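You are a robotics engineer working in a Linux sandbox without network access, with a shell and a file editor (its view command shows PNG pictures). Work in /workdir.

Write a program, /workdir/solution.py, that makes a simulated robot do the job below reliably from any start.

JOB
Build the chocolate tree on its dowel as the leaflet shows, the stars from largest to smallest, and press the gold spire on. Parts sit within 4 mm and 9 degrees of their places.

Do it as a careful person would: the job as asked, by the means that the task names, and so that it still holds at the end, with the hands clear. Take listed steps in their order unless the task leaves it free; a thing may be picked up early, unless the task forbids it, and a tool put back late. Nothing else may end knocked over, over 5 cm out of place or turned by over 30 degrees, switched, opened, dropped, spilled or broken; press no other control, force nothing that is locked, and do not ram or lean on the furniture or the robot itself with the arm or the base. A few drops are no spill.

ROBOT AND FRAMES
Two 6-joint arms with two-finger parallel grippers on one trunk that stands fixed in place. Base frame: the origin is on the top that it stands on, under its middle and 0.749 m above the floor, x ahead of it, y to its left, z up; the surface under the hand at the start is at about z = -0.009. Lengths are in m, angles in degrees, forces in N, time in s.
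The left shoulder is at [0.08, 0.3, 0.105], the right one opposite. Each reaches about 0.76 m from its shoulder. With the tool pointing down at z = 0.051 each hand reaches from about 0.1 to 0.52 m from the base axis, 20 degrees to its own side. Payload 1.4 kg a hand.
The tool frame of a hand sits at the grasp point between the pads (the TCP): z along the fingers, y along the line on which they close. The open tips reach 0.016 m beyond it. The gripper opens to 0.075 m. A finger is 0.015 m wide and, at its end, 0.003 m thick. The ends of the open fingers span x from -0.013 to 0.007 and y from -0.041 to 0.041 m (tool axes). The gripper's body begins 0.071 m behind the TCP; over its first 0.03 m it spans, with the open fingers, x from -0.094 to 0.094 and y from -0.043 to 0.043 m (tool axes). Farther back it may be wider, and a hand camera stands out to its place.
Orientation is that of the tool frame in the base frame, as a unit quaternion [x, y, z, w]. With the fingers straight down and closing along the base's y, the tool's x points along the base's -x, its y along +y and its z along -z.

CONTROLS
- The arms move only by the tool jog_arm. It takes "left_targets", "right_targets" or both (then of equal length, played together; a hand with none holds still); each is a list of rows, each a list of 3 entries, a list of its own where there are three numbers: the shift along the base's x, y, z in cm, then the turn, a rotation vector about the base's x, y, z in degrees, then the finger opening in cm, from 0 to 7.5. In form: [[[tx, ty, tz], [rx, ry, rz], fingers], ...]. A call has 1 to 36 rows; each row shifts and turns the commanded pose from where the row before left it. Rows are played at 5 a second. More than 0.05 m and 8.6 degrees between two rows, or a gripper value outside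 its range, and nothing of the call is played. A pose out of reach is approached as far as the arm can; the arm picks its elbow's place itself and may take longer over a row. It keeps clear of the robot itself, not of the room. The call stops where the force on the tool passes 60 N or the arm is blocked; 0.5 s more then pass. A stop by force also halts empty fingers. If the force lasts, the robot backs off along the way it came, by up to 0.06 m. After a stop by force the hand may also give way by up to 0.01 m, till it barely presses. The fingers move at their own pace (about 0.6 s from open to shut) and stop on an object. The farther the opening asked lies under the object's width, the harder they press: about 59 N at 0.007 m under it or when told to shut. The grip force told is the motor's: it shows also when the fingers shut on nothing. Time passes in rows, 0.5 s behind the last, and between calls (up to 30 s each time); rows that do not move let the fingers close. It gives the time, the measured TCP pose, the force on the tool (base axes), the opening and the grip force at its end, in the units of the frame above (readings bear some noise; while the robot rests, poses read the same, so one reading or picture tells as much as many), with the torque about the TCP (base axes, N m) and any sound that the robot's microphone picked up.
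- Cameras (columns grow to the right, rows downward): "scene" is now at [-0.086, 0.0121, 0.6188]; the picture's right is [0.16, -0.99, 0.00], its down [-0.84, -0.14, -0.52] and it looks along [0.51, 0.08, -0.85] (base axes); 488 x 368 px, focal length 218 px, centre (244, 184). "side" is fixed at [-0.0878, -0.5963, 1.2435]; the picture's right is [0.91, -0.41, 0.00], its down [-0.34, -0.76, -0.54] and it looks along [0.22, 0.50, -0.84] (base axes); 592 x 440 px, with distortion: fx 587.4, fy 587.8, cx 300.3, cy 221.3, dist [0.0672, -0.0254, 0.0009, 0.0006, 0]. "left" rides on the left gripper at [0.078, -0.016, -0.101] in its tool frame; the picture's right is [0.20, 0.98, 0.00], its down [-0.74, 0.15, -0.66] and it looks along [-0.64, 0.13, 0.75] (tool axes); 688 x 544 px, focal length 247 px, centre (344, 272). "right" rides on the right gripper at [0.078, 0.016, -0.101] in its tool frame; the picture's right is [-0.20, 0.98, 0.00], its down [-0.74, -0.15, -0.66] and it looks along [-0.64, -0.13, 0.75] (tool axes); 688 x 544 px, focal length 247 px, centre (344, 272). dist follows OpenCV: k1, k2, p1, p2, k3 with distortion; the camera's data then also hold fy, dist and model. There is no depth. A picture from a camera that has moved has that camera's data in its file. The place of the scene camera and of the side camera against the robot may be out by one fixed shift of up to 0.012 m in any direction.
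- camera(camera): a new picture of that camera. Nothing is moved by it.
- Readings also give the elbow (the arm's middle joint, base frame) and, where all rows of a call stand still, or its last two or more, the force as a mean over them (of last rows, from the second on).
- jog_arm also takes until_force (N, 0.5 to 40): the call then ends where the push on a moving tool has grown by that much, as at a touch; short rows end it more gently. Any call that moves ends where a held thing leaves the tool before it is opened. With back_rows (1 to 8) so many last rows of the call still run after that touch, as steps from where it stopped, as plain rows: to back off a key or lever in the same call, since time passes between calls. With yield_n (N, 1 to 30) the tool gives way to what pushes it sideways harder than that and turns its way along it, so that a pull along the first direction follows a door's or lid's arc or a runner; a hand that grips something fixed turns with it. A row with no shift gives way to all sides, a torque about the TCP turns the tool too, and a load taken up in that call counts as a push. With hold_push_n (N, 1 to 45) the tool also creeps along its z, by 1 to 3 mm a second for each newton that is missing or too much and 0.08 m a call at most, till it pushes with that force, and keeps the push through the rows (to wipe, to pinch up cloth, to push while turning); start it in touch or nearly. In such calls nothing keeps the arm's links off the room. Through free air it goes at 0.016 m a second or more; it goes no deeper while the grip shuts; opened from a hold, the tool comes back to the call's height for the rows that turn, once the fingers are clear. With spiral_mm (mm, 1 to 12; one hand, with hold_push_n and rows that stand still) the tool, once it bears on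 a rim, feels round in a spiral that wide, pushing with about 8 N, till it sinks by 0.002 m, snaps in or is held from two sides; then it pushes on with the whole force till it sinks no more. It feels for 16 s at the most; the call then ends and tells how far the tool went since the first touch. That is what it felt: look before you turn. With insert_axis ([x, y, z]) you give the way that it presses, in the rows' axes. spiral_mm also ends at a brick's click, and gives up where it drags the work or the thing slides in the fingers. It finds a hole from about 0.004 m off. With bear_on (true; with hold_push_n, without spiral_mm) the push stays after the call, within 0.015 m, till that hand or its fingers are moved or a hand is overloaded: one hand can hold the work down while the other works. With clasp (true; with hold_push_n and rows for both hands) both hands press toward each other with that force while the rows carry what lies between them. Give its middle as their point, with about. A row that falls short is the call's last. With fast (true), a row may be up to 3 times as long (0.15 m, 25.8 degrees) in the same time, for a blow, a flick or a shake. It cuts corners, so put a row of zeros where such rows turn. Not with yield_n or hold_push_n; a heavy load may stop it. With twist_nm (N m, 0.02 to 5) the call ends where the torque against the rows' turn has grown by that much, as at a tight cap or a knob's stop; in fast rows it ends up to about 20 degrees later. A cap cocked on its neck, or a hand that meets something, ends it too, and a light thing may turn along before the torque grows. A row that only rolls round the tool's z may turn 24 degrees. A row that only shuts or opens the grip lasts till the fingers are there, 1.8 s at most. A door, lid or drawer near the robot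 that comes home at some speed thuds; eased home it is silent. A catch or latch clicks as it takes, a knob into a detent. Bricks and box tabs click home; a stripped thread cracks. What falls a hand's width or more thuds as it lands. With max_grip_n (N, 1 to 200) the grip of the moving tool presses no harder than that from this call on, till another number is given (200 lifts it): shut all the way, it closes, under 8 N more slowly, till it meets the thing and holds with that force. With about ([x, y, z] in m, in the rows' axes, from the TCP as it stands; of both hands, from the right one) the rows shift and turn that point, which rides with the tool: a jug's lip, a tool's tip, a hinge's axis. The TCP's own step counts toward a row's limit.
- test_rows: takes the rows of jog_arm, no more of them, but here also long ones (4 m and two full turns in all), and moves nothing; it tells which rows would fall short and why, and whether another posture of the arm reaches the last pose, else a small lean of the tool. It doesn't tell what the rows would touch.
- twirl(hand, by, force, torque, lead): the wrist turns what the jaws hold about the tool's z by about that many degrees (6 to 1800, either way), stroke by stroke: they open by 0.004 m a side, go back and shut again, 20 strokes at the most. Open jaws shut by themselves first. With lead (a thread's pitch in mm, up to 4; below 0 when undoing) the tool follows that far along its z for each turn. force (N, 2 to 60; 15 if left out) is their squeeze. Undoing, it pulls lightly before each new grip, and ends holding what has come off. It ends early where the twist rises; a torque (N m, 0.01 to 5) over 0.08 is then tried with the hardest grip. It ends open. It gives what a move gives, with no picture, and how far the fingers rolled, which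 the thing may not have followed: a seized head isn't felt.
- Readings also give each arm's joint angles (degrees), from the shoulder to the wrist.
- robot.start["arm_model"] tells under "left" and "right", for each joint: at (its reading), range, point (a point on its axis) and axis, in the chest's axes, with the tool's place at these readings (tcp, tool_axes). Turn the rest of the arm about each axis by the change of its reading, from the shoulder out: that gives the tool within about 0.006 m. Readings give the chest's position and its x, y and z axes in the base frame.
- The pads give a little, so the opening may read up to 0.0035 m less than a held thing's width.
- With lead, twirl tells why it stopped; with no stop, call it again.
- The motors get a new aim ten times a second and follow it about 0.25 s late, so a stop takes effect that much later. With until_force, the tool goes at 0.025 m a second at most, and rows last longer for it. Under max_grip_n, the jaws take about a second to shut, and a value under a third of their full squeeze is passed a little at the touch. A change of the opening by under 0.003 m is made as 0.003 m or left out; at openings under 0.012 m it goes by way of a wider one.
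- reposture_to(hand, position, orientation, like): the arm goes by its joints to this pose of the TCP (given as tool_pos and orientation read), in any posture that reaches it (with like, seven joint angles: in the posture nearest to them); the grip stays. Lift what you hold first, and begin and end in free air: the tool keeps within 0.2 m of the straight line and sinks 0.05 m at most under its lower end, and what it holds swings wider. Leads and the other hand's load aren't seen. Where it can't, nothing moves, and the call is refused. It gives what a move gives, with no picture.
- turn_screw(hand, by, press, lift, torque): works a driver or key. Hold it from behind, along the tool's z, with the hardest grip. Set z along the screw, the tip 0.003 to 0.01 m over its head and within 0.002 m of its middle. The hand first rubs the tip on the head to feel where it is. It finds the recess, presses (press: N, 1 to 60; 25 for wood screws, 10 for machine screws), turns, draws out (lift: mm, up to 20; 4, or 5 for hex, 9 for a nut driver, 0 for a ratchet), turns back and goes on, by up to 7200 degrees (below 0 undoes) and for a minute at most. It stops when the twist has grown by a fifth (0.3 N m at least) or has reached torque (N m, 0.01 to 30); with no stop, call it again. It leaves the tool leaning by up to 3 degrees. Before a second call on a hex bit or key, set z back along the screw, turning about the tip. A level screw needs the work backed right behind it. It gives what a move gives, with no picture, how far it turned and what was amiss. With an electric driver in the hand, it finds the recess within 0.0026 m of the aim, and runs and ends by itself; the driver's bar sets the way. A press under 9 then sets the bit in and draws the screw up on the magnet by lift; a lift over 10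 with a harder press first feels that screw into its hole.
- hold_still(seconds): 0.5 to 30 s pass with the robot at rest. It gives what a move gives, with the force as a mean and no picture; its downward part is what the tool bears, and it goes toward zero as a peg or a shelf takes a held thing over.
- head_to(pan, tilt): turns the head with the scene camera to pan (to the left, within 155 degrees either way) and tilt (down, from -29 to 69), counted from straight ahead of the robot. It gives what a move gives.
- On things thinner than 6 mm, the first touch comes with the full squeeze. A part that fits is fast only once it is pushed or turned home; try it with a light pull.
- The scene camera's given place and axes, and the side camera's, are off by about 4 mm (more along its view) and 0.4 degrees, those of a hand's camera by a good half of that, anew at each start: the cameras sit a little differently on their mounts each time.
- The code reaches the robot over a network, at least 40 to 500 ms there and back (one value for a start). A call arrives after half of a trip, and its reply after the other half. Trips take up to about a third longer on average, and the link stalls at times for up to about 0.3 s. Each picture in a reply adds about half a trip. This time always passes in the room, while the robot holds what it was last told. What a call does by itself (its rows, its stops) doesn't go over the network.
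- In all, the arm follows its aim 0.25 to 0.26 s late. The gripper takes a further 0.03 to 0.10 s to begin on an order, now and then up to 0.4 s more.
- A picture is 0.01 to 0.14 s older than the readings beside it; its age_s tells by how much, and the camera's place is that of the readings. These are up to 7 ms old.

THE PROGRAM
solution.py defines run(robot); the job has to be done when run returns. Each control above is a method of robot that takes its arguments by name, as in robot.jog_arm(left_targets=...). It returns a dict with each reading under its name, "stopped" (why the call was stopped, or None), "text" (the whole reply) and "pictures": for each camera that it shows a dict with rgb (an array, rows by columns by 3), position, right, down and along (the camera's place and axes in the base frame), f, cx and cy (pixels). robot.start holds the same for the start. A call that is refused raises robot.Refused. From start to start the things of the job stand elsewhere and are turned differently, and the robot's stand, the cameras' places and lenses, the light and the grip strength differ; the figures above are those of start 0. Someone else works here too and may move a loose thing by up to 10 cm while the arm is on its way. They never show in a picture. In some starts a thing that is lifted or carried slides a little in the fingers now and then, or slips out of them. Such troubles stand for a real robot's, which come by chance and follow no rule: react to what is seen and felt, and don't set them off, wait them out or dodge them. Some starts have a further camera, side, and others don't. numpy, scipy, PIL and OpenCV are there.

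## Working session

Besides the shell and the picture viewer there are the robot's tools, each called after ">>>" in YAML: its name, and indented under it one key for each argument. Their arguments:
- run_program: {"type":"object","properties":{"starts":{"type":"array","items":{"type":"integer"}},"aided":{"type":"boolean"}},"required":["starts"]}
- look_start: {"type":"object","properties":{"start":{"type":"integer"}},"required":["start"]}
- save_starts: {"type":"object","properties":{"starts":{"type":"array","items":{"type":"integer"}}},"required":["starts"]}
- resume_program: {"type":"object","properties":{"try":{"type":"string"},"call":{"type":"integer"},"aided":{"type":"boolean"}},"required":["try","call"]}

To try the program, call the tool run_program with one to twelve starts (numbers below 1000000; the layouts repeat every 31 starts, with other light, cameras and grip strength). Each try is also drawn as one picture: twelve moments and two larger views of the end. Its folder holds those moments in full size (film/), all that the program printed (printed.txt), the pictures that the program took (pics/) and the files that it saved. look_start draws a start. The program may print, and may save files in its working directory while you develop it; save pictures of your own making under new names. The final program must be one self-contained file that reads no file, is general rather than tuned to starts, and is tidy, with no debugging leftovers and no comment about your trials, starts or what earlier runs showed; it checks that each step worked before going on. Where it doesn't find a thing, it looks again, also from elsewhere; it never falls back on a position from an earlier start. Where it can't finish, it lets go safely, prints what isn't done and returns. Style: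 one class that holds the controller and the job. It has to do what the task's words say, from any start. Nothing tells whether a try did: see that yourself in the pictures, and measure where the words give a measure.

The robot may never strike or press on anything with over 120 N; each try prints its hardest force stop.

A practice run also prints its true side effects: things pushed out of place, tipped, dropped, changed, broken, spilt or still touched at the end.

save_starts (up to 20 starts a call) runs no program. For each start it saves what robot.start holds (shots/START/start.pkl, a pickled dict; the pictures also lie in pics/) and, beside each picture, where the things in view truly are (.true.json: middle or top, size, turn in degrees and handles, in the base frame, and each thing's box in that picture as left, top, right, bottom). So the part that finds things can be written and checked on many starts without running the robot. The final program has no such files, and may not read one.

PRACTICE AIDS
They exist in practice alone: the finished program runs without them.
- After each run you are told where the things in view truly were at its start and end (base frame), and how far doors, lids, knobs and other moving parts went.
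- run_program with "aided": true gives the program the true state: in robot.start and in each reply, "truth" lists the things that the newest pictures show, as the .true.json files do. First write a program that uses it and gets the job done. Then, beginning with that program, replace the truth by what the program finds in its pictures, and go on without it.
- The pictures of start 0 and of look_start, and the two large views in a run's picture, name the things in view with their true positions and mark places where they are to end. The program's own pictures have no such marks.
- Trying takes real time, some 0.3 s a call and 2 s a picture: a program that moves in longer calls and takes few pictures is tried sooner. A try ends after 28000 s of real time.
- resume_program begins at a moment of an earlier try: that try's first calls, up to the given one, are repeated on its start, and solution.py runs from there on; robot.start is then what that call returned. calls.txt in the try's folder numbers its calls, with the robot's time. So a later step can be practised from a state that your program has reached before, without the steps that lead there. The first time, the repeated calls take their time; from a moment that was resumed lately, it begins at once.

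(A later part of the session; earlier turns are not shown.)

```bash
cd /workdir; cat src/c_move.py
```

```text
    def look(self, arm):
        """Takes and studies a picture of a hand camera."""
        view = self.view_of(self.robot.camera(camera=arm.name)["pictures"][arm.name], arm)
        if len(arm.views) < 3 and arm.gap > 60 * MM and arm.load is None:
            self.calibrate_mount(view)
        arm.views.append(arm.q)
        self.study(view)
        if self.foot.misses:
            self.glance(self.foot)
        if len(self.known()) < len(self.things) and self.calibrated(arm, 1.2 * DEG):
            self.discover(view)
        return view

    def glance(self, thing):
        """Looks for the foot or the leaflet with the head camera; tells whether it is seen."""
        view = self.view_of(self.robot.camera(camera="scene")["pictures"]["scene"], None)
        shown = 1 if thing.holder is None else self.track(view, thing)
        if id(thing) not in view.fits and (shown > 0.5 or thing.misses):
            self.locate(view, thing)
        self.head = view.pose[:3, 3]
        return id(thing) in view.fits

    def overview(self, thing):
        """Turns the head until the foot or the leaflet is seen."""
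        for pan, tilt in ((0, 52), (25, 42), (-25, 50), (10, 62), (45, 50), (0, 58)):
            if self.glance(thing):
                return
            self.note(self.robot.head_to(pan=pan, tilt=tilt))
        raise RuntimeError(f"the {thing.name} can't be found")

    # ------------------------------------------------------------ keeping clear

    def other(self, arm):
        return next(a for a in self.arms.values() if a is not arm)

    def balls(self, arm, q, opening, load=None):
        """Balls round an arm's links, hand and load, for a batch of joint readings."""
        local = gripper(round(opening / MM)).balls
        if load is not None:
            rim = apply(self.held_pose(load), load.shape.edges[::len(load.shape.edges) // 50, :3])
            if not self.well_held(load):
                rim = np.r_[rim, rim @ turn(vec(0, -50 * DEG, 0))]
            local = np.r_[local, np.c_[rim, np.full(len(rim), 2 * MM)]]
        links, radii = self.link_balls(arm, q)
        return np.concatenate([links, apply(self.tool(arm, q=q), local[:, :3])], -2), np.r_[radii, local[:, 3]]

    def clearance(self, arm, q, opening, load=None, but=(), table=True, far=0.06):
        """The room round an arm at each of a batch of joint readings, up to far."""
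        centres, radii = self.balls(arm, q, opening, load)
        body, body_radii = centres[:, :5], radii[:5]
        centres, radii = centres[:, 6:], radii[6:]
        room = np.full(centres.shape[:2], far)
        if table:
            room = np.minimum(room, centres[..., 2] - radii - self.level())
        fence = ConvexHull(np.array(self.territory)[:, :2]).equations
        room = np.minimum(room, 0.15 - (centres[..., :2] @ fence[:, :2].T + fence[:, 2]).max(-1) - radii)
        solids = [(t.shape.pieces, self.pose(t), 12 * MM * (t is self.leaflet)) for t in self.known()
                  if t is not load and not any(t is b for b in but)]
        for pieces, pose, doubt in solids + [(self.stand, np.eye(4), 6 * MM), (self.plates, np.eye(4), 6 * MM)]:
            local = apply(inverse(pose), centres)
            for piece in pieces:
                near = norm(local - piece.centre) < piece.radius + radii + far
                depth = (local[near] @ piece.planes[:, :3].T + piece.planes[:, 3]).max(-1)
                depth -= doubt + np.broadcast_to(radii, near.shape)[near]
                if pieces is self.plates:
                    # Their place is known only roughly, and a part may lie right beside them.
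                    depth = np.maximum(depth, 4 * MM + depth / 8)
                room[near] = np.minimum(room[near], depth)
        own = norm(centres[:, 10:, None] - body[:, None]) - radii[10:, None] - body_radii
        mate = self.other(arm)
        others, other_radii = self.balls(mate, mate.q, mate.opening)
        bulky = other_radii > 8 * MM
        across = np.sqrt(np.maximum((centres ** 2).sum(-1)[..., None] - 2 * centres @ others[bulky].T
                                    + (others[bulky] ** 2).sum(-1), 0)) - radii[:, None] - other_radii[bulky]
        return np.min([room.min(1), own.min((1, 2)) - 5 * MM, across.min((1, 2)) - 20 * MM], 0)

    def vias(self, arm, ends, wildness, count=200):
        """Random joint readings between two others, raised and drawn in, the nearest to both first."""
        rng = self.rng
        blend = np.clip(rng.uniform(-0.5, 1.5, (count, 1)), 0, 1)
        tools = self.tool(arm, q=ends[0] + blend * (ends[1] - ends[0]))
        inward = (arm_base(arm.side) - tools[:, :3, 3]) * [1, 1, 0]
        places = tools[:, :3, 3] + inward * rng.uniform(-0.3 * wildness, 0.65, (count, 1))
        places[:, 2] = np.minimum(places[:, 2] + rng.uniform(-0.1, 0.3, count), 0.33 + 0.1 * wildness)
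        spin, tip = wildness * rng.normal(size=(2, count, 1)) * 0.5
        vias = self.solve(arm, frame(places, turn(spin * UP) @ tools[:, :3, :3] @ turn(tip * vec(0, 1, 0))))
        vias[:, 0] += wildness * rng.normal(size=count) * 0.3
        vias = vias[(joint_room(vias) > 4 * DEG) & (abs(vias[:, 4] - np.pi / 2) < 65 * DEG)]
        return vias[np.argsort(joint_distance(vias[:, None], ends).sum(1))]

    def route(self, arm, goal):
        """Joint readings to pass through on a clear way to a goal, found by growing a tree from each end."""
        ends = np.array([arm.q, goal])
        spare = self.clearance(arm, ends, arm.opening, arm.load) - 3 * MM

        def clear(q):
            needed = np.minimum((spare + 0.08 * joint_distance(q[:, None], ends)).min(1), margin)
            return self.clearance(arm, q, arm.opening, arm.load, far=margin + 0.03) >= needed

        def advance(a, b):
            """How far a straight way is clear, and whether that is all of it."""
            way = np.linspace(a, b, int(joint_distance(a, b) / (12 * MM)) + 3)
            blocked = np.flatnonzero(~clear(way))
            return (way[max(blocked[0] - 2, 0)], False) if len(blocked) else (b, True)

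        def grow(tree, via):
            """Adds a branch towards a via; a tree holds the whole way to each of its nodes."""
            branch = min(tree, key=lambda way: joint_distance(way[-1], via))
            node, there = advance(branch[-1], via)
            tree.append(branch + [node])
            return there

        trees = [[ends[0]]], [[ends[1]]]
        for wildness, margin in ((0.3, 24 * MM), (0.7, 22 * MM), (1, 17 * MM), (1, 13 * MM), (1.3, 10 * MM)):
            margin += 16 * MM * (len(arm.views) < 4)
            vias = np.r_[ends[1:], self.vias(arm, ends, wildness)]
            for k, via in enumerate(vias[clear(vias)][:50]):
                first, second = trees[::1 if k % 2 == 0 else -1]
                grow(first, via)
                if grow(second, first[-1][-1]):
                    path, stops = trees[0][-1] + trees[1][-1][-2::-1], [0]
                    while stops[-1] < len(path) - 1:
                        stops.append(next(i for i in range(len(path) - 1, 0, -1)
                                          if i == stops[-1] + 1 or advance(path[stops[-1]], path[i])[1]))
                    return np.array(path)[stops[1:]]
        raise self.snag(arm, goal, "has no clear way")

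    def admitted(self, arm, tools):
        """Whether the robot, which keeps well clear of its own body, lets the hand have all of some poses."""
        trials = ({arm.name + "_targets": self.rows(arm, np.linspace(arm.aim, q, 5)[1:])} for q in self.solve(arm, tools))
        return not any("no clear posture" in self.robot.test_rows(**trial)["text"] for trial in trials)

    @staticmethod
    def snag(arm, q, trouble):
        """Notes a posture that couldn't be had, so that plans shun it; gives the error to raise."""
        arm.snags.append(q)
        return RuntimeError(f"the {arm.name} arm {trouble}")

    # ------------------------------------------------------------ moving

    def rows(self, arm, aims):
        poses = arm_chain(arm.side, np.vstack([arm.aim, aims]))[2]
        shifts = np.diff(poses[:, :3, 3], axis=0) * 100
        turns = turn_vector(poses[1:, :3, :3] @ np.swapaxes(poses[:-1, :3, :3], 1, 2)) / DEG
        return [[s.tolist(), t.tolist(), min(arm.opening * 100, 7.5)] for s, t in zip(shifts, turns)]

    def drive(self, arm, aims, **options):
        """Plays joint aims as rows; raises if the arm is stopped or loses its load."""
        for chunk in np.array_split(aims, (len(aims) - 1) // 36 + 1):
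            reply = self.robot.jog_arm(**{arm.name + "_targets": self.rows(arm, chunk)}, **options)
            self.note(reply)
            trouble = reply["stopped"] or ("out of reach" in reply["text"] and "a pose was out of reach")
            arm.aim = arm.q if trouble else chunk[-1]
            if arm.load is not None and (arm.gap < arm.held_gap - 8 * MM or "left the tool" in str(trouble)):
                name = arm.load.name
                self.forget(arm.load)
                arm.load = None
                raise RuntimeError(f"the {name} slipped out of the fingers")
            if trouble:
                raise self.snag(arm, aims[-1], f"was stopped: {trouble}")

    def paced(self, arm, start, goal, stride):
        """Joint aims from a start to a goal, eased in and out, the tool going a stride a row at most."""
        poses = arm_chain(arm.side, np.linspace(start, goal, 21))[2]
        steps = to_step(inverse(poses[:-1]) @ poses[1:])
        count = int(32 * max(norm(steps[:, :3]).max() / stride, norm(steps[:, 3:]).max() / (8 * DEG))) + 1
        return start + np.outer(eased(count), goal - start)

    def travel(self, arm, tool):
        """Takes a tool to a pose by a clear way."""
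        goal = self.solve(arm, tool)
        if joint_room(goal) < DEG:
            raise self.snag(arm, goal, "can't reach a pose")
        stops = np.vstack([arm.aim, self.route(arm, goal)])
        legs = []
        for a, b in zip(stops, stops[1:]):
            room = self.clearance(arm, np.linspace(a, b, 12)[2:-2], arm.opening, arm.load).min()
            legs.append(self.paced(arm, a, b, np.clip(1.3 * room, 15 * MM, 32 * MM if arm.load else 45 * MM)))
        aims = np.vstack([np.vstack([leg, leg[-1]]) for leg in legs])
        trial = self.rows(arm, aims[::-(len(aims) // 36 + 1)][::-1])
        if "fall short" in self.robot.test_rows(**{arm.name + "_targets": trial})["text"]:
            raise self.snag(arm, goal, "can't follow its way")
        self.drive(arm, aims)

    def glide(self, arm, tool, stride=15 * MM, point=np.zeros(3)):
        """Takes a point of the tool straight to its place at a pose nearby, keeping the lead that the aim has."""
        start = self.tool(arm) @ frame(point)
        step = to_step(inverse(start) @ tool @ frame(point))
        count = int(1.6 * max(norm(step[:3]) / stride, norm(step[3:]) / (5 * DEG))) + 1
        way = self.solve(arm, start @ to_pose(np.outer(eased(count), step)) @ frame(-point))
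        if joint_room(way).min() < min(0, joint_room(arm.q)):
            raise self.snag(arm, way[-1], "can't reach a pose")
        aims = way + np.clip(arm.aim - arm.q, -1.5 * DEG, 1.5 * DEG)
        self.drive(arm, np.vstack([aims, aims[-1]]))

    def rise(self, arm, height):
        """Lifts a hand, drawn back first where the robot's body is in the way; gives the pose that it rose from."""
        tool = self.tool(arm)
        for _ in range(5):
            if self.admitted(arm, moved(tool, np.outer([0.6, 1, 0.3], height * UP))):
                break
            tool = moved(tool, 10 * MM * np.cross(UP, tool[:3, 1]) + 0.5 * MM * UP)
            self.glide(arm, tool)
        self.glide(arm, moved(tool, height * UP))
        return tool

    def settle(self, arm, tool, tolerance=0.6 * MM, point=np.zeros(3), tries=5):
        """Corrects the aim by the readings until a point of the tool rests where it should, or is held off."""
        target = apply(tool, point[None])[0]
        for _ in range(tries):
            now = self.tool(arm)
            askew = norm(to_step(inverse(now) @ tool)[3:]) > 0.7 * DEG
            held_off = norm(self.reply[arm.name + "_contact_force"]) > 25
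            if held_off or norm(apply(now, point[None])[0] - target) < tolerance and not askew:
                return
            axes = (tool if askew else now)[:3, :3]
            change = self.solve(arm, frame(target - axes @ point, axes)) - arm.q
            self.drive(arm, [arm.aim + 0.75 * np.clip(change, -2 * DEG, 2 * DEG)])

    def fingers(self, arm, opening, **options):
        arm.opening = min(opening, MAX_GAP)
        self.drive(arm, [arm.aim] * 2, **options)

    def park(self, arm):
        """Folds an arm back over its own side, away from the tree."""
        headings = arm.side * np.array([15, 35, 55, -5]) * DEG
        tools = frame(arm_base(arm.side) * [1, 1, 0] + 0.2 * bearing(headings) + 0.29 * UP,
                      attitude(headings, 45 * DEG))
        tool = tools[np.minimum(norm((tools[:, :3, 3] - self.dowel(0))[:, :2]), 0.25).argmax()]
        if norm(self.tool(arm)[:3, 3] - tool[:3, 3]) > 30 * MM:
            self.travel(arm, tool)

    def park_both(self):
        for arm in self.arms.values():
            self.park(arm)

    # ------------------------------------------------------------ looking round

    def viewpoints(self, arm, targets, distances, tilts=(-10, 40), count=900):
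        """Random clear tool poses whose camera has one of the targets in the open part of its picture."""
        rng = self.rng
        targets = targets[rng.integers(len(targets), size=count)]
        headings = heading_of(targets - arm_base(arm.side)) + rng.normal(size=count) * 40 * DEG
        axes = attitude(headings, rng.uniform(*tilts, count) * DEG) @ arm.camera[:3, :3]
        rays = vec(rng.uniform(-0.6, 0.6, count), rng.uniform(-0.75, -0.25, count), 1)
        rays *= (rng.uniform(*distances, count) / norm(rays))[:, None]
        tools = frame(targets - (axes @ rays[..., None])[..., 0], axes) @ inverse(arm.camera)
        q = self.solve(arm, tools)
        fine = np.flatnonzero((joint_room(q) > 8 * DEG) & (tools[:, 2, 3] > 0.11))[:250]
        fine = fine[self.clearance(arm, q[fine], arm.opening, arm.load) > 50 * MM] if len(fine) else fine
        return tools[fine], q[fine]

    @staticmethod
    def in_sight(arm, tools, points, farthest):
        """For each tool pose and point, whether the hand camera would see it past the gripper."""
        seen = apply(inverse(tools @ arm.camera), points)
        u, v = np.moveaxis(seen[..., :2] / np.maximum(seen[..., 2:], MM), -1, 0)
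        return (abs(u) < 1.25) & (abs(v) < 1) & ((v < -0.2) | (abs(u) > 0.8)) & (norm(seen) < farthest)

    def visit(self, arm, tools, scores):
        """Goes to the best of some poses that can be reached; tells whether there was one."""
        for k in np.argsort(-scores)[:4]:
            try:
                self.travel(arm, tools[k])
                return True
            except RuntimeError:
                if norm(arm.aim - arm.q) == 0:
                    self.park(arm)
        return False

    def survey_options(self, arm):
        """Views for an arm, rated by the unsearched table and the landmarks they show, and by novelty."""
        chances = self.interest / self.interest.sum()
        marks = np.array([middle(t.name, self.pose(t)) for t in self.known() if t is not self.leaflet])
        targets = np.r_[self.spots[self.rng.choice(len(chances), 30, p=chances)], marks]
        tools, q = self.viewpoints(arm, targets if len(arm.views) > 1 else self.dowel(0.05)[None], (0.2, 0.38))
        eyes = (tools @ arm.camera)[:, None, :3, 3]
        shown = self.in_sight(arm, tools, self.spots, 0.44) & (eyes[..., 2] > 0.58 * norm(eyes - self.spots))
        novelty = np.min([norm((q - past) * [0.5, 0.7, 0.7, 1, 1, 0.7]) for past in arm.views + [arm.q]], 0)
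        scores = np.sqrt(self.in_sight(arm, tools, marks, 0.4).sum(1)) * (0.3 + np.minimum(novelty, 1))
        if len(self.known()) < len(self.things):
            scores = 0.3 * scores + 6 * (shown @ chances) * (scores > 0 if len(arm.views) < 5 else 1)
        if len(arm.views) < 5:
            rim = self.dowel(FOOT_TOP) + self.foot.shape.radius * bearing(np.arange(8) * np.pi / 4)
            centres, radii = self.balls(arm, q, arm.opening)
            scores = scores * [0.3 ** passes_within(rim, self.head, c, radii).any(1).sum() for c in centres]
        return Record(arm=arm, tools=tools, scores=scores, shown=shown)

    def survey(self, options):
        """Takes a view. An arm that isn't calibrated yet goes by the foot, so that must not have been moved."""
        arm = options.arm
        if self.visit(arm, options.tools, options.scores):
            if self.calibrated(arm) or self.glance(self.foot) or len(arm.views) >= 5:
                self.interest[options.shown[options.scores.argmax()]] *= 0.4
                self.look(arm)

    def search(self, wanted, most=14):
        """Looks over the table from ever new places until wanted() gives what it is after."""
        for _ in range(most):
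            if wanted():
                break
            options = max(map(self.survey_options, self.arms.values()), key=lambda o: o.scores.max(initial=-1))
            self.park(self.other(options.arm))
            self.survey(options)
        return wanted()

    def inspect(self, arm, thing, tries=3):
        """Looks at a thing from new places; gives its fit once it is seen."""
        for _ in range(tries):
            if thing.holder is None:
                return None
            target = middle(thing.name, self.pose(thing))[None]
            tools, q = self.viewpoints(arm, target, (0.16, 0.3), (0, 60))
            down = (tools @ arm.camera)[:, :3, 3] - target
            scores = np.minimum(norm(q - arm.q), 0.6) - 2 * norm(down) - 2 * abs(down[:, 2] / norm(down) - 0.6)
            if self.visit(arm, tools, scores) and id(thing) in (view := self.look(arm)).fits:
                return view.fits[id(thing)]
        return None

    def watch(self, arm):
        """Sets the free arm's camera on the dowel's tip from the side; gives that arm if it could."""
        mate, tip = self.other(arm), self.dowel(DOWEL_TOP)
        tools, q = self.viewpoints(mate, tip[None], (0.2, 0.42), (30, 75))
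        sight = (tools @ mate.camera)[:, :3, 3] - tip
        tool = self.tool(arm)
        ahead = np.cross(tool[:3, 1], UP)
        scores = (norm(np.cross(sight, ahead)[:, 2:]) - 0.5 * abs(sight[:, 2]) + 0.2 * sight @ ahead) / norm(sight)
        scores -= 2 * norm(sight) + 0.1 * norm(q - mate.q)
        apart = norm((tools[:, :3, 3] - tip)[:, :2]) > 0.14
        return mate if self.visit(mate, tools[apart], scores[apart]) else None
```

```bash
cd /workdir; cat src/b_mind.py
```

```text
class ChocolateTree:
    """The controller and the job."""

    CELL = 2 * MM
    GRID = vec(*np.meshgrid(np.arange(-0.06, 0.78, CELL), np.arange(-0.75, 0.75, CELL), indexing="ij"), 0)

    def __init__(self, robot):
        self.robot = robot
        self.rng = np.random.default_rng(1)
        self.state, self.cov = np.zeros(0), np.zeros((0, 0))
        self.table = self.unknowns([7 * MM], -4 * MM)
        self.head_shift = self.unknowns([5 * MM] * 3)
        self.head_mount = self.unknowns([3 * MM, 3 * MM, 5 * MM] + [0.4 * DEG] * 3)
        self.head_drift = self.unknowns([0.5 * MM] * 3 + [0.06 * DEG] * 3)
        self.arms = {name: self.new_arm(name, side) for name, side in (("left", 1), ("right", -1))}
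        self.foot, self.leaflet = self.new_thing("foot"), self.new_thing("leaflet")
        self.parts = [self.new_thing(name) for name in ORDER]
        self.things = [self.foot, self.leaflet] + self.parts
        self.stack, self.stray, self.snapped, self.head = [], None, False, None
        self.firmness = FIRM
        self.stand = [box((-58, 58), (-58, 58), (-20, 50)),
                      convex([vec(x + dx, y, z) for x, z in ((0, 0), (-0.14, 0.45))
                              for dx in (-0.025, 0.025) for y in (-0.025, 0.025)])]
        self.plates = [box((18, 102), (y - 103, y + 103), (-20, 16)) for y in (-300, 300)]
        self.spots = self.GRID[::10, ::10].reshape(-1, 3)
        self.interest = prospect(self.spots)
        self.territory = [vec(x, y, 0) for x in (0.0, 0.45) for y in (-0.4, 0.4)]
        self.note(robot.start)

    # ------------------------------------------------------------ the filter

    def unknowns(self, sigmas, means=0.0):
        """Adds values to the filter; gives their slots."""
        slots = slice(len(self.state), len(self.state) + len(sigmas))
        self.state = np.r_[self.state, np.zeros(len(sigmas)) + means]
        self.cov = np.pad(self.cov, (0, len(sigmas)))
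        self.cov[slots, slots] = np.diag(np.square(sigmas))
        return Record(at=slots, sigmas=np.array(sigmas))

    def new_arm(self, name, side):
        start = self.robot.start
        read = frame(start[name + "_tool_pos"], Rotation.from_quat(start[name + "_orientation"]).as_matrix())
        q = arm_joints(side, read)
        return Record(
            name=name, side=side, q=q, aim=q, slack=np.zeros(6), opening=MAX_GAP, views=[], snags=[],
            load=None, camera=inverse(read) @ picture_pose(start["pictures"][name]),
            base=self.unknowns([6 * MM, 5 * MM, 4 * MM, 0.3 * DEG, 0.4 * DEG, 0], [8 * MM, 0, 0, 0, -0.8 * DEG, 0]),
            zero=self.unknowns(np.array([1, 0.8, 1.2, 2, 2.5, 3]) * DEG, np.array([0, 0, 0, 1, 0, 0]) * DEG),
            sag=self.unknowns(np.array([0, 0.04, 0.08, 0.2, 0.3, 0.05]) * DEG,
                              np.array([0, 0.04, 0.03, 0.3, -0.4, 0]) * DEG),
            play=self.unknowns(np.full(6, 0.025 * DEG), np.array([0.13, 0.02, 0, 0, 0.04, 0.05]) * DEG),
            drift=self.unknowns(np.array([0.06, 0.05, 0.06, 0.12, 0.12, 0.12]) * DEG),
            mount=self.unknowns([2.8 * MM] * 3 + [0.3 * DEG] * 3))

    def new_thing(self, name):
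        """Its holder is None until it is found, then the table, an arm or the foot."""
        return Record(name=name, shape=SHAPES[name], error=self.unknowns(np.zeros(6)), holder=None,
                      rest=np.eye(4), misses=0, sightings=0, droops=0)

    def fade(self, values, kept):
        """Lets passing errors be drawn anew, but for a share that is kept."""
        self.state[values.at] *= kept
        self.cov[values.at] *= kept
        self.cov[:, values.at] *= kept
        self.cov[values.at, values.at] += np.diag(values.sigmas ** 2 * (1 - kept ** 2))

    def loosen(self, thing, sigmas):
        self.cov[thing.error.at, thing.error.at] += np.diag(np.square(sigmas))

    def assign(self, thing, holder, rest, sigmas):
        """Starts a thing afresh at a pose in its holder's frame."""
        thing.holder, thing.rest, thing.misses = holder, rest, 0
        self.fade(thing.error, 0)
        self.loosen(thing, sigmas)

    def linearise(self, pose_of):
        """A pose that depends on the state, and how its own step changes with the state."""
        poses = pose_of(self.state + np.vstack([0 * self.state, 1e-6 * np.eye(len(self.state))]))
        return poses[0], to_step(inverse(poses[0]) @ poses[1:]).T / 1e-6

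    def absorb(self, slopes, info, pull, floor):
        """The Kalman update for a measured step, given in information form."""
        cross = self.cov @ slopes.T
        gain = cross @ np.linalg.inv(np.eye(6) + info @ (slopes @ cross + floor))
        self.state += gain @ pull
        self.cov -= gain @ info @ cross.T
        self.cov = (self.cov + self.cov.T) / 2

    # ------------------------------------------------------------ where things truly are

    def mounting(self, arm, state):
        return frame(arm_base(arm.side)) @ to_pose(state[..., arm.base.at]) @ frame(-arm_base(arm.side))

    def joint_errors(self, arm, q, state):
        return (state[..., arm.zero.at] + state[..., arm.sag.at] * weight_torques(arm.side, q)
                - state[..., arm.play.at] * arm.slack + state[..., arm.drift.at])

    def tool(self, arm, state=None, q=None):
        """The true pose of a tool, now or at other joint readings."""
        state, q = self.state if state is None else state, arm.q if q is None else q
        return self.mounting(arm, state) @ arm_chain(arm.side, q + self.joint_errors(arm, q, state))[2]

    def solve(self, arm, tool):
        """The joint readings at which a tool truly has a pose."""
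        q = arm_joints(arm.side, inverse(self.mounting(arm, self.state)) @ tool)
        return q - self.joint_errors(arm, q - self.state[arm.zero.at], self.state)

    def level(self):
        return self.state[self.table.at][0]

    def held_pose(self, thing, state=None):
        """The pose of a thing in its holder's frame."""
        error = (self.state if state is None else state)[..., thing.error.at]
        return frame(thing.rest[:3, 3] + error[..., :3], turn(error[..., 3:]) @ thing.rest[:3, :3])

    def pose(self, thing, state=None):
        state = self.state if state is None else state
        if thing.holder is self.table:
            carrier = frame(state[..., self.table.at] * UP)
        elif thing.holder is self.foot:
            carrier = self.pose(self.foot, state)
        else:
            carrier = self.tool(thing.holder, state)
        return carrier @ self.held_pose(thing, state)

    def eye(self, view, state):
        if view.arm is None:
            error = state[..., self.head_mount.at] + state[..., self.head_drift.at]
            return frame(state[..., self.head_shift.at]) @ view.pose @ to_pose(error)
        return self.tool(view.arm, state) @ view.arm.camera @ to_pose(state[..., view.arm.mount.at])

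    def known(self):
        return [thing for thing in self.things if thing.holder is not None]

    def loose(self):
        return [part for part in self.parts if part.holder is self.table]

    def link_balls(self, arm, q):
        """Balls that fill an arm from its base to its wrist, and their radii."""
        points = arm_chain(arm.side, q + self.state[arm.zero.at])[0]
        stations = np.r_[0, np.linspace(1, 2, 7), np.linspace(2, 3, 7)[1:], 3.5, 4]
        blend = np.maximum(0, 1 - abs(stations[:, None] - np.arange(6)))
        radii = np.array([52, 48, 42, 42, 42, 42, 48, 52, 50, 42, 40, 40, 42, 45, 42, 40]) * MM
        return apply(self.mounting(arm, self.state), blend @ points), radii

    # ------------------------------------------------------------ seeing

    def note(self, reply):
        self.reply = reply
        self.snapped |= "heard: snap" in reply["text"]
        for name, arm in self.arms.items():
            axes = Rotation.from_quat(reply[name + "_orientation"]).as_matrix()
            self.follow(arm, frame(reply[name + "_tool_pos"], axes))
            arm.gap = reply[name + "_finger_gap"]

    def follow(self, arm, read):
        q = arm_joints(arm.side, read)
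        way = norm(q - arm.q)
        if way > 0.3 * DEG:
            self.fade(arm.drift, 0.9 * np.exp(-way / (30 * DEG)))
        arm.slack = np.clip(arm.slack + (q - arm.q) / (0.2 * DEG), -1, 1)
        arm.q = q

    def view_of(self, picture, arm):
        pose = picture_pose(picture)
        if arm:
            self.follow(arm, pose @ inverse(arm.camera))
        else:
            self.fade(self.head_drift, 0)
        raw = picture["rgb"].astype(np.float32)
        image = cv2.GaussianBlur(raw, (0, 0), 0.7)
        view = Record(arm=arm, pose=pose, image=image, focal=picture["f"], size=np.array(raw.shape[1::-1]),
                      centre=np.array([picture["cx"], picture["cy"]]) - 0.5, fits={},
                      fine_field=edge_field(image, 5), field=edge_field(cv2.GaussianBlur(raw, (0, 0), 1.2), 7))
        if arm:
            uv = np.stack(np.meshgrid(*[np.arange(2, n, 4) for n in view.size]), -1)
            rays = vec(*np.moveaxis((uv - view.centre) / view.focal, -1, 0), 1).reshape(-1, 3)
            camera = arm.camera @ to_pose(self.state[arm.mount.at])
            hand = screened(self.hand(arm).pieces, apply(camera, rays), camera[:3, 3], 2 * MM)
            view.field *= cv2.resize(1 - hand.reshape(uv.shape[:2]).astype(np.float32), view.size)[..., None]
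        view.wide_field = cv2.GaussianBlur(view.field, (0, 0), 1.5)
        return view

    @staticmethod
    def hand(arm):
        return gripper(round(arm.gap / MM * 5) / 5)

    def occlusion(self, view, state, but=None):
        """A test for points in the camera's frame: does the robot or a known thing hide them?"""
        eye = self.eye(view, state)
        solids = [(t.shape.pieces, self.pose(t, state)) for t in self.known() if t is not but]
        solids += [(self.hand(arm).pieces, self.tool(arm, state)) for arm in self.arms.values()]
        solids = [(pieces, inverse(pose) @ eye) for pieces, pose in solids + [(self.stand + self.plates, np.eye(4))]]
        centres, radii = map(np.concatenate, zip(*[self.link_balls(a, a.q) for a in self.arms.values()]))

        def hidden(points):
            hit = passes_within(apply(eye, points), eye[:3, 3], centres, radii).any(1)
            for pieces, local in solids:
                grow = min(2 * norm(local[:3, 3]) / view.focal, 5 * MM)
                hit |= screened(pieces, apply(local, points), local[:3, 3], grow)
            return hit

        return hidden

    def match(self, view, thing, slack=np.zeros(6)):
        """Fits a thing where the filter expects it, with more slack in its pose if so asked."""
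        pose, slopes = self.linearise(lambda x: inverse(self.eye(view, x)) @ self.pose(thing, x))
        own = slopes[:, thing.error.at] * slack
        spread = slopes @ self.cov @ slopes.T + own @ own.T
        hidden = self.occlusion(view, self.state, thing)
        outline = trace(view, thing.shape, pose, hidden)
        if len(outline.uv) < 8:
            return None
        step = sweep(view, outline, pose, spread, self.rng)
        guess = self.state + self.cov @ slopes.T @ np.linalg.solve(spread + 1e-10 * np.eye(6), step)
        fit = fit_outline(view, thing.shape, pose, spread, step, self.occlusion(view, guess, thing))
        if fit:
            fit.slopes, fit.slack, fit.eye = slopes, slack, inverse(pose)[:3, 3]
            fit.doubt = np.sqrt(((outline.slopes @ spread) * outline.slopes).sum(1).mean()) * pose[2, 3] / view.focal
        return fit

    def accept(self, view, thing, fit):
        self.loosen(thing, fit.slack)
        bent = np.repeat([0.05 * MM + 0.06 * norm(fit.step[:3]), 0.03 * DEG + 0.06 * norm(fit.step[3:])], 3)
        # A hand sees its own load at a shallow angle, and misjudges how far away that is.
        depth = np.r_[fit.eye, 0, 0, 0] * 0.01 * (thing.holder is view.arm)
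        self.absorb(fit.slopes, fit.info, fit.pull, np.diag(bent ** 2) + np.outer(depth, depth))
        thing.misses, thing.sightings = 0, thing.sightings + 1
        view.fits[id(thing)] = fit

    def track(self, view, thing):
        """Updates the filter with a thing in a picture, or counts a miss; gives the share that should show."""
        fit = self.match(view, thing)
        if fit is None or fit.doubt > 8 * MM and thing.shape.radius < 25 * MM:
            return 0
        shown = fit.outline.shown
        needed = 0.5 + 2 / len(fit.outline.uv) + min(0.1, 15 * fit.doubt) + 0.1 * (1 - shown)
        good = fit.quality > needed and fit.surprise < 25
        shaky = not good or fit.quality < 0.8 and any(thing is arm.load for arm in self.arms.values())
        if shaky and fit.doubt < 4 * MM and shown > 0.4 and len(fit.outline.uv) > 13:
            loose = self.match(view, thing, self.leeway(thing))
            if loose and loose.quality > max(needed + 0.1, fit.quality + 0.1 * (fit.surprise < 25)):
                fit, good = loose, True
            elif fit.quality < 0.4 and shown > 0.6:
                thing.misses += 1
        if good:
            self.accept(view, thing, fit)
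        return shown

    def leeway(self, thing):
        """How far a thing may have shifted unnoticed: on the table, on the dowel or in the fingers."""
        if thing.holder is self.table:
            return looseness(5 * MM, 6 * DEG, 0, 0)
        if thing.holder is self.foot:
            return looseness(0.3 * MM, 8 * DEG, MM, DEG)
        return np.array([2.5 * MM, 0.5 * MM, 2.5 * MM, 2 * DEG, 6 * DEG, 2 * DEG])

    def calibrate_mount(self, view):
        """Fits the open fingers, which tells how the hand camera sits."""
        arm = view.arm
        pose, slopes = self.linearise(lambda x: inverse(arm.camera @ to_pose(x[..., arm.mount.at])))
        shape = solid(self.hand(arm).edges, [])
        spread = slopes @ self.cov @ slopes.T
        field = edge_field(cv2.GaussianBlur(view.image, (0, 0), 1.0), 7)
        bare = Record(**{**vars(view), "field": field, "wide_field": cv2.GaussianBlur(field, (0, 0), 1.5)})
        fit = fit_outline(view, shape, pose, spread, sweep(bare, trace(view, shape, pose), pose, spread, self.rng))
        if fit and fit.quality > 0.6:
            self.absorb(slopes, fit.info, fit.pull, np.diag([0.4 * MM] * 3 + [0.2 * DEG] * 3) ** 2)

    def study(self, view):
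        """Follows every known thing in a picture, those most easily told apart first."""
        eye = self.eye(view, self.state)

        def prominence(thing):
            way = middle(thing.name, self.pose(thing)) - eye[:3, 3]
            return min(thing.shape.radius, 0.05) / norm(way) * (0.3 + abs(way[2]) / norm(way))

        order = sorted(self.known(), key=prominence, reverse=True)
        if not self.calibrated(view.arm):
            order.sort(key=lambda thing: thing is not self.foot)
        for thing in order:
            if thing is not self.leaflet and prominence(thing) * view.focal > 3:
                self.track(view, thing)
        for part in self.loose():
            doubtful = id(part) in view.fits and view.fits[id(part)].quality < 0.8
            if part.misses > min(part.sightings - 1, 1) or doubtful and self.size_lead(view, part) < -1:
                self.forget(part)
        if any(id(part) in view.fits for part in self.stack):
            self.foot.misses = 0

    def size_lead(self, view, part):
        """How clearly a star fits better at its own size than at the next ones; from 1 on it is plain."""
        if part.name not in STARS:
            return np.inf
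        own, slack = part.shape, self.leeway(part)
        fit, rivals = self.match(view, part, slack), []
        for name, (tip, _) in STARS.items():
            if 0 < abs(tip - STARS[part.name][0]) < 10:
                part.shape = SHAPES[name]
                rivals.append(self.match(view, part, slack))
        part.shape = own
        if not (fit and all(rivals)):
            return 0
        return (fit.quality - max(rival.quality for rival in rivals)) * min(len(fit.outline.uv), 100) / 10

    def suspect(self, place, reach):
        """Draws the search to the table round a place."""
        away = norm((self.spots - place)[:, :2])
        self.interest = np.maximum(self.interest, np.exp(-(away / reach) ** 2) / reach)

    def forget(self, part):
        """Gives a part up as lost, to be looked for around its last place first."""
        self.interest = np.maximum(self.interest, prospect(self.spots) * 0.05)
        place = self.pose(part)[:3, 3]
        self.suspect(place, 0.13)
        if norm((place - self.dowel(0))[:2]) < 20 * MM:
            self.stray = part
        part.holder, part.sightings, part.shape = None, 0, SHAPES[part.name]

    def identify(self, view, place, radius, tint, hidden):
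        """The best fitting kind of thing for a patch on the table: its merit, name and pose."""
        light, (glare, red, yellow) = np.median(tint[:, 0]), tint[tint[:, 0].argmax()]
        likely = {name: 0.45 < radius / (notch * MM) < 2.3 for name, (_, notch) in STARS.items()}
        likely.update(trunk=light < -0.1 and 8 * MM < radius < 38 * MM,
                      ring=radius < 28 * MM and glare > -0.25 and red + yellow < 0.6,
                      spire=radius < 36 * MM and np.percentile(tint[:, 2], 80) > 0.4)
        camera = inverse(self.eye(view, self.state)) @ frame(self.level() * UP)
        trials = []
        for name in filter(likely.get, likely):
            yaws = np.arange(0, 60, 12) if name in STARS else np.arange(0, 360, 15) if name == "spire" else [0]
            reach = 5 if name == "ring" else 7
            shifts = vec(*np.mgrid[-reach:reach + 1, -reach:reach + 1].reshape(2, -1), 0) * 3 * MM
            for yaw in yaws:
                pose = camera @ lying(name, place, yaw * DEG)
                outline = trace(view, SHAPES[name], pose, spacing=3.0)
                if len(outline.uv) > 5:
                    uv = pixels(view, apply(pose, outline.place) + (shifts @ camera[:3, :3].T)[:, None])
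                    score = agreement(view.field, uv, outline.normals) @ outline.weight / outline.weight.sum()
                    trials.append((score.max(), name, lying(name, place + shifts[score.argmax()], yaw * DEG)))
        best = (0, None, None)
        for score, name, rest in sorted(trials, key=lambda trial: -trial[0])[:6]:
            if score < 0.25:
                break
            ways = np.kron(np.eye(2), rest[:3, :3].T) * looseness(2 * MM, 4 * DEG, MM, 0)
            shape, pose, spread = SHAPES[name], camera @ rest, ways @ ways.T
            step = sweep(view, trace(view, shape, pose), pose, spread, self.rng, 600)
            fit = fit_outline(view, shape, pose, spread, step, hidden)
            if fit and fit.outline.shown > 0.6:
                rest = rest @ to_pose(fit.step)
                merit = fit.quality - 0.3 * np.average(np.minimum(abs(fit.miss), 1), weights=fit.outline.weight)
                if merit - 0.1 * (name in STARS) > best[0]:
                    rest = lying(name, middle(name, rest) * [1, 1, 0], yaw_of(name, rest))
                    best = (merit - 0.1 * (name in STARS), name, rest)
        return best

    def discover(self, view):
        """Looks over the table in a picture for the things that aren't known."""
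        eye = self.eye(view, self.state)
        cells = apply(inverse(eye), self.GRID + (self.level() + 8 * MM) * UP)
        uv, far = pixels(view, cells), norm(cells)
        steep = eye[2, 3] / far
        valid = in_picture(view, uv) & (steep > 0.42) & (cells[..., 2] > 0.03) & (far < 4.6 * MM * view.focal)
        hidden = self.occlusion(view, self.state)
        free = valid[::2, ::2].copy()
        free[free] = ~hidden(cells[::2, ::2][free])
        valid &= np.kron(free, np.ones((2, 2), bool))[:len(valid), :valid.shape[1]]
        if valid[::8, ::8].sum() < 20:
            return
        plain = ndimage.minimum_filter(valid, 15) & (far < 1.8 * MM * view.focal) & (steep > 0.55)
        self.interest[plain[::10, ::10].ravel()] *= 0.25
        tint = tint_map(view, uv, valid)
        finds = []
        for (i, j), radius in blobs(tint, valid):
            patch = tint[max(i - 4, 0):i + 5, max(j - 4, 0):j + 5].reshape(-1, 3)
            if prospect(self.GRID[i, j]) > 0:
                finds.append(self.identify(view, self.GRID[i, j], radius * self.CELL, patch, hidden))
        for merit, name, rest in sorted(finds, key=lambda find: -find[0]):
            part = next((t for t in self.parts if t.name == name and t.holder is None), None)
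            if merit < 0.35 or part is None or not self.vacant(name, rest):
                continue
            self.assign(part, self.table, rest, looseness(6 * MM, 8 * DEG * (name in STARS or name == "spire")))
            fit = self.match(view, part)
            unmistakable = [t.name for t in self.parts if t.name in STARS and t.holder is None] == [name]
            if fit and fit.quality > 0.55 and (unmistakable or merit > 0.5 and self.size_lead(view, part) > 0.3):
                self.accept(view, part, fit)
                self.territory.append(rest[:3, 3])
            else:
                part.holder = None
                self.suspect(rest[:3, 3], 0.03)

    def vacant(self, name, rest):
        """Whether no known part or foot lies where a thing would."""
        return all(norm((middle(name, rest) - middle(t.name, self.pose(t)))[:2])
                   > 0.55 * (SHAPES[name].radius + t.shape.radius)
                   for t in self.known() if t.holder is self.table and t is not self.leaflet)

    def locate(self, view, thing):
        """Searches a whole picture for the foot or the leaflet; if that fails, all stays as it was."""
        eye, old = self.eye(view, self.state), self.held_pose(thing)
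        before = self.state.copy(), self.cov.copy(), dict(vars(thing))
        if thing is self.foot:
            places, turns = self.GRID[30:360:3, 100:-100:3].reshape(-1, 3), np.zeros(1)
            sigmas = looseness(6 * MM, 12 * DEG * (len(self.stack) > 1), 0, 0)
        else:
            places, turns = self.GRID[200::5, ::5].reshape(-1, 3), np.arange(-50, 51, 4) * DEG
            sigmas = looseness(6 * MM, 2 * DEG, 0, 0)
        yaws = (heading_of(places - eye[:3, 3]) - np.pi / 2)[:, None] + turns
        rests = frame(places[:, None], turn(yaws[..., None] * UP)).reshape(-1, 4, 4)
        camera = inverse(eye) @ frame(self.level() * UP)
        scores = rank_poses(view, thing.shape, camera @ rests, vec(0, -0.45, 0.6))
        if thing.holder is not None:
            scores -= 0.2 * (norm(rests[:, :3, 3] - old[:3, 3]) > 0.14)
            rests[:, :3, :3] = old[:3, :3]
        fits = []
        for _ in range(8):
            rest = rests[scores.argmax()]
            scores[norm(rests[:, :3, 3] - rest[:3, 3]) < 20 * MM] = -1
            self.assign(thing, self.table, rest, sigmas)
            fit = self.match(view, thing)
            if fit and fit.outline.shown > 0.3:
                fits.append((fit.quality * (0.7 + 0.3 * fit.outline.shown), rest, fit))
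        merit, rest, fit = max(fits, key=lambda f: f[0], default=(0, None, None))
        if merit > (0.62 if thing is self.foot else 0.55):
            thing.rest = rest
            self.accept(view, thing, fit)
        else:
            self.state, self.cov, fields = before
            vars(thing).update(fields)

    def calibrated(self, arm, limit=0.7 * DEG):
        """Whether the direction of a hand camera is known to within a limit."""
        slopes = self.linearise(lambda x: self.eye(Record(arm=arm), x))[1][3:]
        return np.trace(slopes @ self.cov @ slopes.T) < limit ** 2
```

```bash
cd /workdir; cat src/d_plan.py; cat dev/tail.py
```

```text
    # ------------------------------------------------------------ planning

    def dowel(self, height):
        return self.pose(self.foot)[:3, 3] + height * UP

    def seat(self):
        """The height above the table at which the next part comes to rest."""
        return FOOT_TOP + sum(part.shape.height for part in self.stack)

    def floor(self, part):
        return self.pose(part)[2, 3] if part.holder is self.foot else self.level()

    def due_yaw(self, name):
        """The yaw at which the topmost star has its tips over the notches of the one below."""
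        yaws = np.array([yaw_of(t.name, self.pose(t)) for t in self.stack if t.name in STARS and t.name != name])
        if name not in STARS or not len(yaws):
            return None
        yaws = yaws + 30 * DEG * np.arange(len(yaws), 0, -1)
        return yaws[-1] + wrap(yaws - yaws[-1], 60 * DEG).mean() / 2

    def burden(self, arm, tools, opening, but, offsets, least=2 * MM):
        """How awkward a batch of tool poses is, shifted by each offset; infinite where one can't be had."""
        q = np.array([self.solve(arm, moved(tools, offset)) for offset in offsets])
        spare = joint_room(q).min(0)
        cost = np.where(spare > 3 * DEG, np.maximum(0, 1 - spare / (18 * DEG)) ** 2 * 3, np.inf)
        cost += 0.3 * (q[0, :, 4] - np.pi / 2) ** 2 + 0.1 * q[0, :, 5] ** 2
        cost += sum(2 * np.exp(-(joint_distance(q, snag).min(0) / 0.07) ** 2) for snag in arm.snags)
        fine = np.isfinite(cost)
        if fine.any():
            room = self.clearance(arm, q[[0, -1]][:, fine].reshape(-1, 6), opening, None, but, False, 15 * MM)
            room = room.reshape(2, -1).min(0)
            cost[fine] += np.where(room > least, 3 * (1 - room / (15 * MM)) ** 2, np.inf)
        return cost

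    def grips(self, part, pose, hover=HOVER):
        """Every way to take a part that lies at a pose, with its cost."""
        tilts = np.arange(-35, 51, 5) * DEG
        headings, tilts = (a.ravel() for a in np.meshgrid(grip_headings(part.name, pose), tilts))
        tools = grip_pose(part.name, pose, self.floor(part), headings, tilts)
        helds = inverse(tools) @ pose
        skews = abs(helds[:, 1, 2])
        # Right beside an arm's base, the fingers may have to be spread round its corner.
        openings = {open_width(part.name)} | ({MAX_GAP} if base_distance(pose[:3, 3]) < 0.15 else set())
        ways = []
        for arm, opening in product(self.arms.values(), openings):
            costs = self.burden(arm, tools, opening, [part], [0 * UP, hover * UP]) + 12 * skews
            costs += (np.minimum(tilts + 15 * DEG, 0) / (20 * DEG)) ** 2 + (opening > min(openings))
            ways += [Record(arm=arm, heading=headings[k], tilt=tilts[k], tool=tools[k], held=helds[k], skew=skews[k],
                            opening=min(opening + 20 * MM * skews[k], MAX_GAP), hover=hover, cost=costs[k], spots=[])
                     for k in np.flatnonzero(np.isfinite(costs))]
        return ways

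    def viable(self, way):
        """Whether the robot lets its hand come down to a grip, with a little room to spare."""
        arm, place = way.arm, way.tool[:3, 3]
        if arm.opening != way.opening:
            self.fingers(arm, way.opening)
        spare = 4 * MM * bearing(heading_of(arm_base(np.sign(place[1])) - place))
        return self.admitted(arm, moved(way.tool, np.outer([0.6, 0, 1], way.hover * UP) + spare))

    def lowest(self, part, held):
        """How far down the dowel a part that is held so can be brought."""
        return DOWEL_TOP - 4 * MM if part.name == "spire" else max(self.seat(), DOWEL_TOP - headroom(held))

    def threading(self, arm, part, held):
        """The cost of threading a part that an arm holds so, and the best headings at the tip and below."""
        tilt, lowest = upright_tilt(held), self.lowest(part, held)
        fall = lowest - self.seat()
        if tilt < -5 * DEG or fall > (3 * MM if part.name in STARS else 75 * MM):
            return np.inf, 0, 0
        headings, yaw = np.arange(-180, 180, 10) * DEG, self.due_yaw(part.name)
        if yaw is not None:
            headings += heading_of(np.cross(upright_pose(held, UP, 0.0, yaw)[:3, 1], UP))

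        def costs(height, rise):
            return self.burden(arm, upright_pose(held, self.dowel(height), headings), grip_width(part.name),
                               [part, self.foot] + self.stack, [0 * UP, rise * UP], 8 * MM)

        top, way = costs(DOWEL_TOP - 7 * MM, APPROACH + 7 * MM), DOWEL_TOP - lowest
        middle_way, bottom = costs(lowest + way / 3, way / 3), costs(lowest, way / 3)
        ends = np.arange(0, 36, 1 if yaw is None else 6)[:, None]
        twists = np.array([0, -2, 2, -4, 4, -6, 6])[:1 if way < 20 * MM else None]
        total = (top[(ends + twists) % 36] + middle_way[(ends + twists // 2) % 36] / 2 + bottom[ends]) / 2.5
        total += abs(twists) * 0.3
        end, twist = np.unravel_index(total.argmin(), total.shape)
        comfort = (tilt - (85 if part.name == "spire" else 35) * DEG) / (25 * DEG)
        heading = headings[ends[end, 0]]
        return total.min() + (fall / 0.04) ** 2 + comfort ** 2, heading + twists[twist] * 10 * DEG, heading

    def direct(self, part, pose, known):
        """The ways to take a part from a pose and thread it, cheapest first; known keeps threadings worked out."""
        ways = [way for way in self.grips(part, pose) if way.skew < 0.15]
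        for way in ways:
            key = way.arm.name, round(upright_tilt(way.held) / DEG)
            if key not in known:
                known[key] = self.threading(way.arm, part, way.held)[0]
            way.cost += known[key]
        return sorted((way for way in ways if way.cost < np.inf), key=lambda way: way.cost)

    def free_spots(self, part):
        """Places between the things where a part can lie in the open, the roomiest in the middle first."""
        spots = self.spots[(abs(self.spots[:, 1]) < 0.42) & (abs(self.spots[:, 0] - 0.33) < 0.19)]
        room = np.full(len(spots), 0.06 + part.shape.radius)
        for thing in self.known():
            if thing is not part and thing.holder is self.table:
                local = apply(inverse(self.pose(thing)), spots + (self.level() + 8 * MM) * UP)
                for piece in thing.shape.pieces:
                    room = np.minimum(room, (local @ piece.planes[:, :3].T + piece.planes[:, 3]).max(1))
        room -= max(part.shape.radius, part.shape.height / 2)
        order = np.argsort(0.12 * norm(spots - [0.33, 0, 0]) - room + self.rng.uniform(0, 0.03, len(spots)))
        return spots[order[room[order] > 15 * MM]]

    def relay(self, arm, part, held, spot, known):
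        """The cost of putting a held part down on a spot to thread it from there, and the best heading."""
        headings = np.arange(-180, 180, 20) * DEG
        tools = resting_pose(part.name, held, spot + self.level() * UP, headings)
        costs = self.burden(arm, tools, open_width(part.name), [part], [0 * UP, HOVER * UP], 6 * MM)
        order = np.argsort(costs)[:1 if part.name in ("ring", "trunk") else 18:2]
        options = [(np.inf, 0)]
        for k in order[np.isfinite(costs[order])]:
            onward = [way.cost for way in self.direct(part, tools[k] @ held, known)]
            options.append((costs[k] / 2 + min(onward + [50]), headings[k]))
        return min(options)

    def plan(self, part):
        """How to get a part onto the dowel: a grip, with a spot to put it down first where that helps."""
        known = {}
        best = next(filter(self.viable, self.direct(part, self.pose(part), known)), Record(cost=np.inf))
        if best.cost < DETOUR + 1.5:
            return best
        grips = self.grips(part, self.pose(part))
        if min([way.cost for way in grips], default=np.inf) > 6:
            grips += self.grips(part, self.pose(part), 0.6 * HOVER)
        grips.sort(key=lambda way: way.cost + (way.tilt - 25 * DEG) ** 2)
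        grips = list(islice(filter(self.viable, grips), 12))
        for count, spot in enumerate(self.free_spots(part)[:60] if grips else []):
            if count > 10 and best.cost < 20:
                break
            way = grips[min(int(self.rng.exponential(count / 3)), len(grips) - 1)]
            cost = DETOUR + way.cost + self.relay(way.arm, part, way.held, spot, known)[0]
            if cost < best.cost:
                best = Record(**{**vars(way), "cost": cost, "spots": [spot]})
        if best.cost == np.inf:
            raise RuntimeError(f"no way was found to bring the {part.name} to the dowel")
        return best

    def pressing(self, tip):
        """The arm and heading for a push down on a place: the soft wrist should have a short lever."""
        headings = np.arange(0, 360, 3) * DEG
        tools = pressing_pose(tip, headings)
        ways = []
        for arm in self.arms.values():
            costs = self.burden(arm, tools, 0, self.stack[-1:], [0 * UP, APPROACH * UP], 8 * MM)
            q = self.solve(arm, tools)
            lead = PRESS * press_lead(arm.side, q)
            costs += (norm(lead) / (10 * DEG)) ** 2 + np.maximum(0, DEG - joint_room(q + lead)) / DEG
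            costs += np.maximum(0, abs(q[:, 4] - np.pi / 2) - 77 * DEG) / DEG + self.rng.uniform(0, 0.3, len(costs))
            ways.append((costs.min(), arm, headings[costs.argmin()]))
        cost, arm, heading = min(ways, key=lambda way: way[0])
        if cost == np.inf:
            raise RuntimeError("the top of the tree is out of reach")
        return arm, heading


# ======================================================== development only
import pickle as _pk, traceback as _tb, time as _time
np.set_printoptions(precision=1, suppress=True, linewidth=200)


class Spy:
    def __init__(s, r):
        s.r, s.start, s.Refused, s.log, s.truth = r, r.start, getattr(r, 'Refused', Exception), [], r.start.get('truth')
        s.n = 0

    def __getattr__(s, name):
        def call(**k):
            s.n += 1
            try:
                r = getattr(s.r, name)(**k)
            except s.Refused as e:
                s.log.append((name, k, {'refused': str(e)})); raise
            s.log.append((name, k, {**r, 'pictures': {c: {a: b for a, b in p.items() if a != 'rgb'} for c, p in r.get('pictures', {}).items()}}))
            if name == 'camera': s.truth = r.get('truth')
            t = r['text']
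            if r.get('stopped') or 'heard' in t: say('   !', s.n, r.get('stopped'), [l for l in t.split('\n') if 'heard' in l])
            return r
        return call


_LOG = []
def say(*a): _LOG.append(' '.join(map(str, a)))


def _tname(t):
    n = t['name']
    return 'star %d' % (1 + int(np.argmin([abs(s[0] * 2e-3 - t['size'][0]) for s in STARS.values()]))) if 'star' in n else n.split()[-1]


import io as _io, zlib as _zl
_SNAP = {}
class _P(_pk.Pickler):
    def persistent_id(s, o): return next((n for n, v in SHAPES.items() if v is o), None) if type(o) is Record else None


class Dev(ChocolateTree):
    def view_of(s, picture, arm):
        b = _io.BytesIO(); _P(b).dump({k: v for k, v in vars(s).items() if k not in ('robot', 'reply', 'spots', 'prospect', 'stand', 'plates') and not callable(v)}); _SNAP[s.robot.n] = b.getvalue()
        return super().view_of(picture, arm)

    def tr(s, th):
        c = middle(th.name, s.pose(th)); C = [t for t in s.robot.truth or [] if _tname(t) == th.name]
        return min(C, key=lambda t: norm(c - t['centre'])) if C else None

    def look(s, arm):
        v = super().look(arm); who = sys._getframe(1).f_code.co_name
        k = 1
        while who in ('confirm_tree', '<listcomp>'): k += 1; who = sys._getframe(k).f_code.co_name
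        o = ['  look', s.robot.n, arm.name[0], who, 'fits', len(v.fits), 'known', len(s.known())]
        for th in [a.load for a in s.arms.values() if a.load] + [s.foot] * (who in ('thread', 'leave_on_dowel', 'press') or any(a.load for a in s.arms.values())) + s.stack[-1:] * (who in ('leave_on_dowel', 'press')) + [t for t in [s.target] if t and t.holder is s.table]:
            f = v.fits.get(id(th)); o += ['|', th.name, 'q%.2f n%d' % (f.quality, len(f.outline.uv)) if f else 'MISS']
            t = s.tr(th)
            if t: o += [(middle(th.name, s.pose(th)) - t['centre']) * 1e3, 'tilt%d' % t['tilt']] + (['yaw%.0f' % wrap(yaw_of(th.name, s.pose(th)) / DEG - t['yaw'], 60)] if th.name in STARS else [])
        for a in s.arms.values():
            if a.load and who in ('thread', 'entered'):
                o += ['| off', s.offset(a.load) * 1e3]; t, f = s.tr(a.load), s.tr(s.foot)
                if t and f: o += ['true', (np.subtract(t['centre'], f['centre']) - UP * (a.load.shape.height / 2 + .103)) * 1e3]
        say(*o); return v
    target = None

    def plan(s, part):
        s.target = part; w = super().plan(part)
        say('PLAN', s.robot.n, 't%.0f' % s.reply['clock'], part.name, w.arm.name, 'h%.0f a%.0f cost %.1f' % (w.heading / DEG, w.tilt / DEG, w.cost), 'relay' * len(w.spots), s.pose(part)[:2, 3] * 100); return w

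    def grasp(s, arm, part):
        r = super().grasp(arm, part); say('  grasp', s.robot.n, r, '%.1f' % (arm.gap * 1e3), s.reply[arm.name + '_gripper_force']); return r

    def tighten(s, arm, part):
        super().tighten(arm, part); say("  tight", s.robot.n, "%.1f" % (arm.gap * 1e3), s.reply[arm.name + "_gripper_force"], s.firmness)

    def glance(s, th):
        p = s.held_pose(th)[:2, 3]; r = super().glance(th); say('  glance', s.robot.n, th.name, r, (s.held_pose(th)[:2, 3] - p) * 1e3); return r

    def forget(s, th): say('  FORGET', s.robot.n, th.name); super().forget(th)

    def drive(s, arm, aims, **k):
        try: super().drive(arm, aims, **k)
        finally:
            if sys._getframe(1).f_code.co_name == 'press': say('  press', s.robot.n, s.reply[arm.name + '_contact_force'], s.tool(arm)[:3, 3] * 1e3, (arm.aim - arm.q) / DEG, '%.1f' % (arm.gap * 1e3))


import sys, builtins
def print(*a): say('PRINT', *a); builtins.print(*a)


def run(robot):
    spy = Spy(robot); t0 = _time.process_time()
    try:
        J = Dev(spy); J.run()
    except Exception:
        say(_tb.format_exc()); builtins.print(_tb.format_exc()[-700:])
    finally:
        builtins.print('stack', len(J.stack), 'snapped', J.snapped, 'calls', spy.n, 'pics', sum(l[0] == 'camera' for l in spy.log), 'clock', J.reply['clock'], 'cpu %.0f' % (_time.process_time() - t0))
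        _pk.dump((spy.start, spy.log), open('log.pkl', 'wb')); _pk.dump(_SNAP, open('snap.pkl', 'wb')); open('dev.txt', 'w').write('\n'.join(_LOG) + '\n')
```

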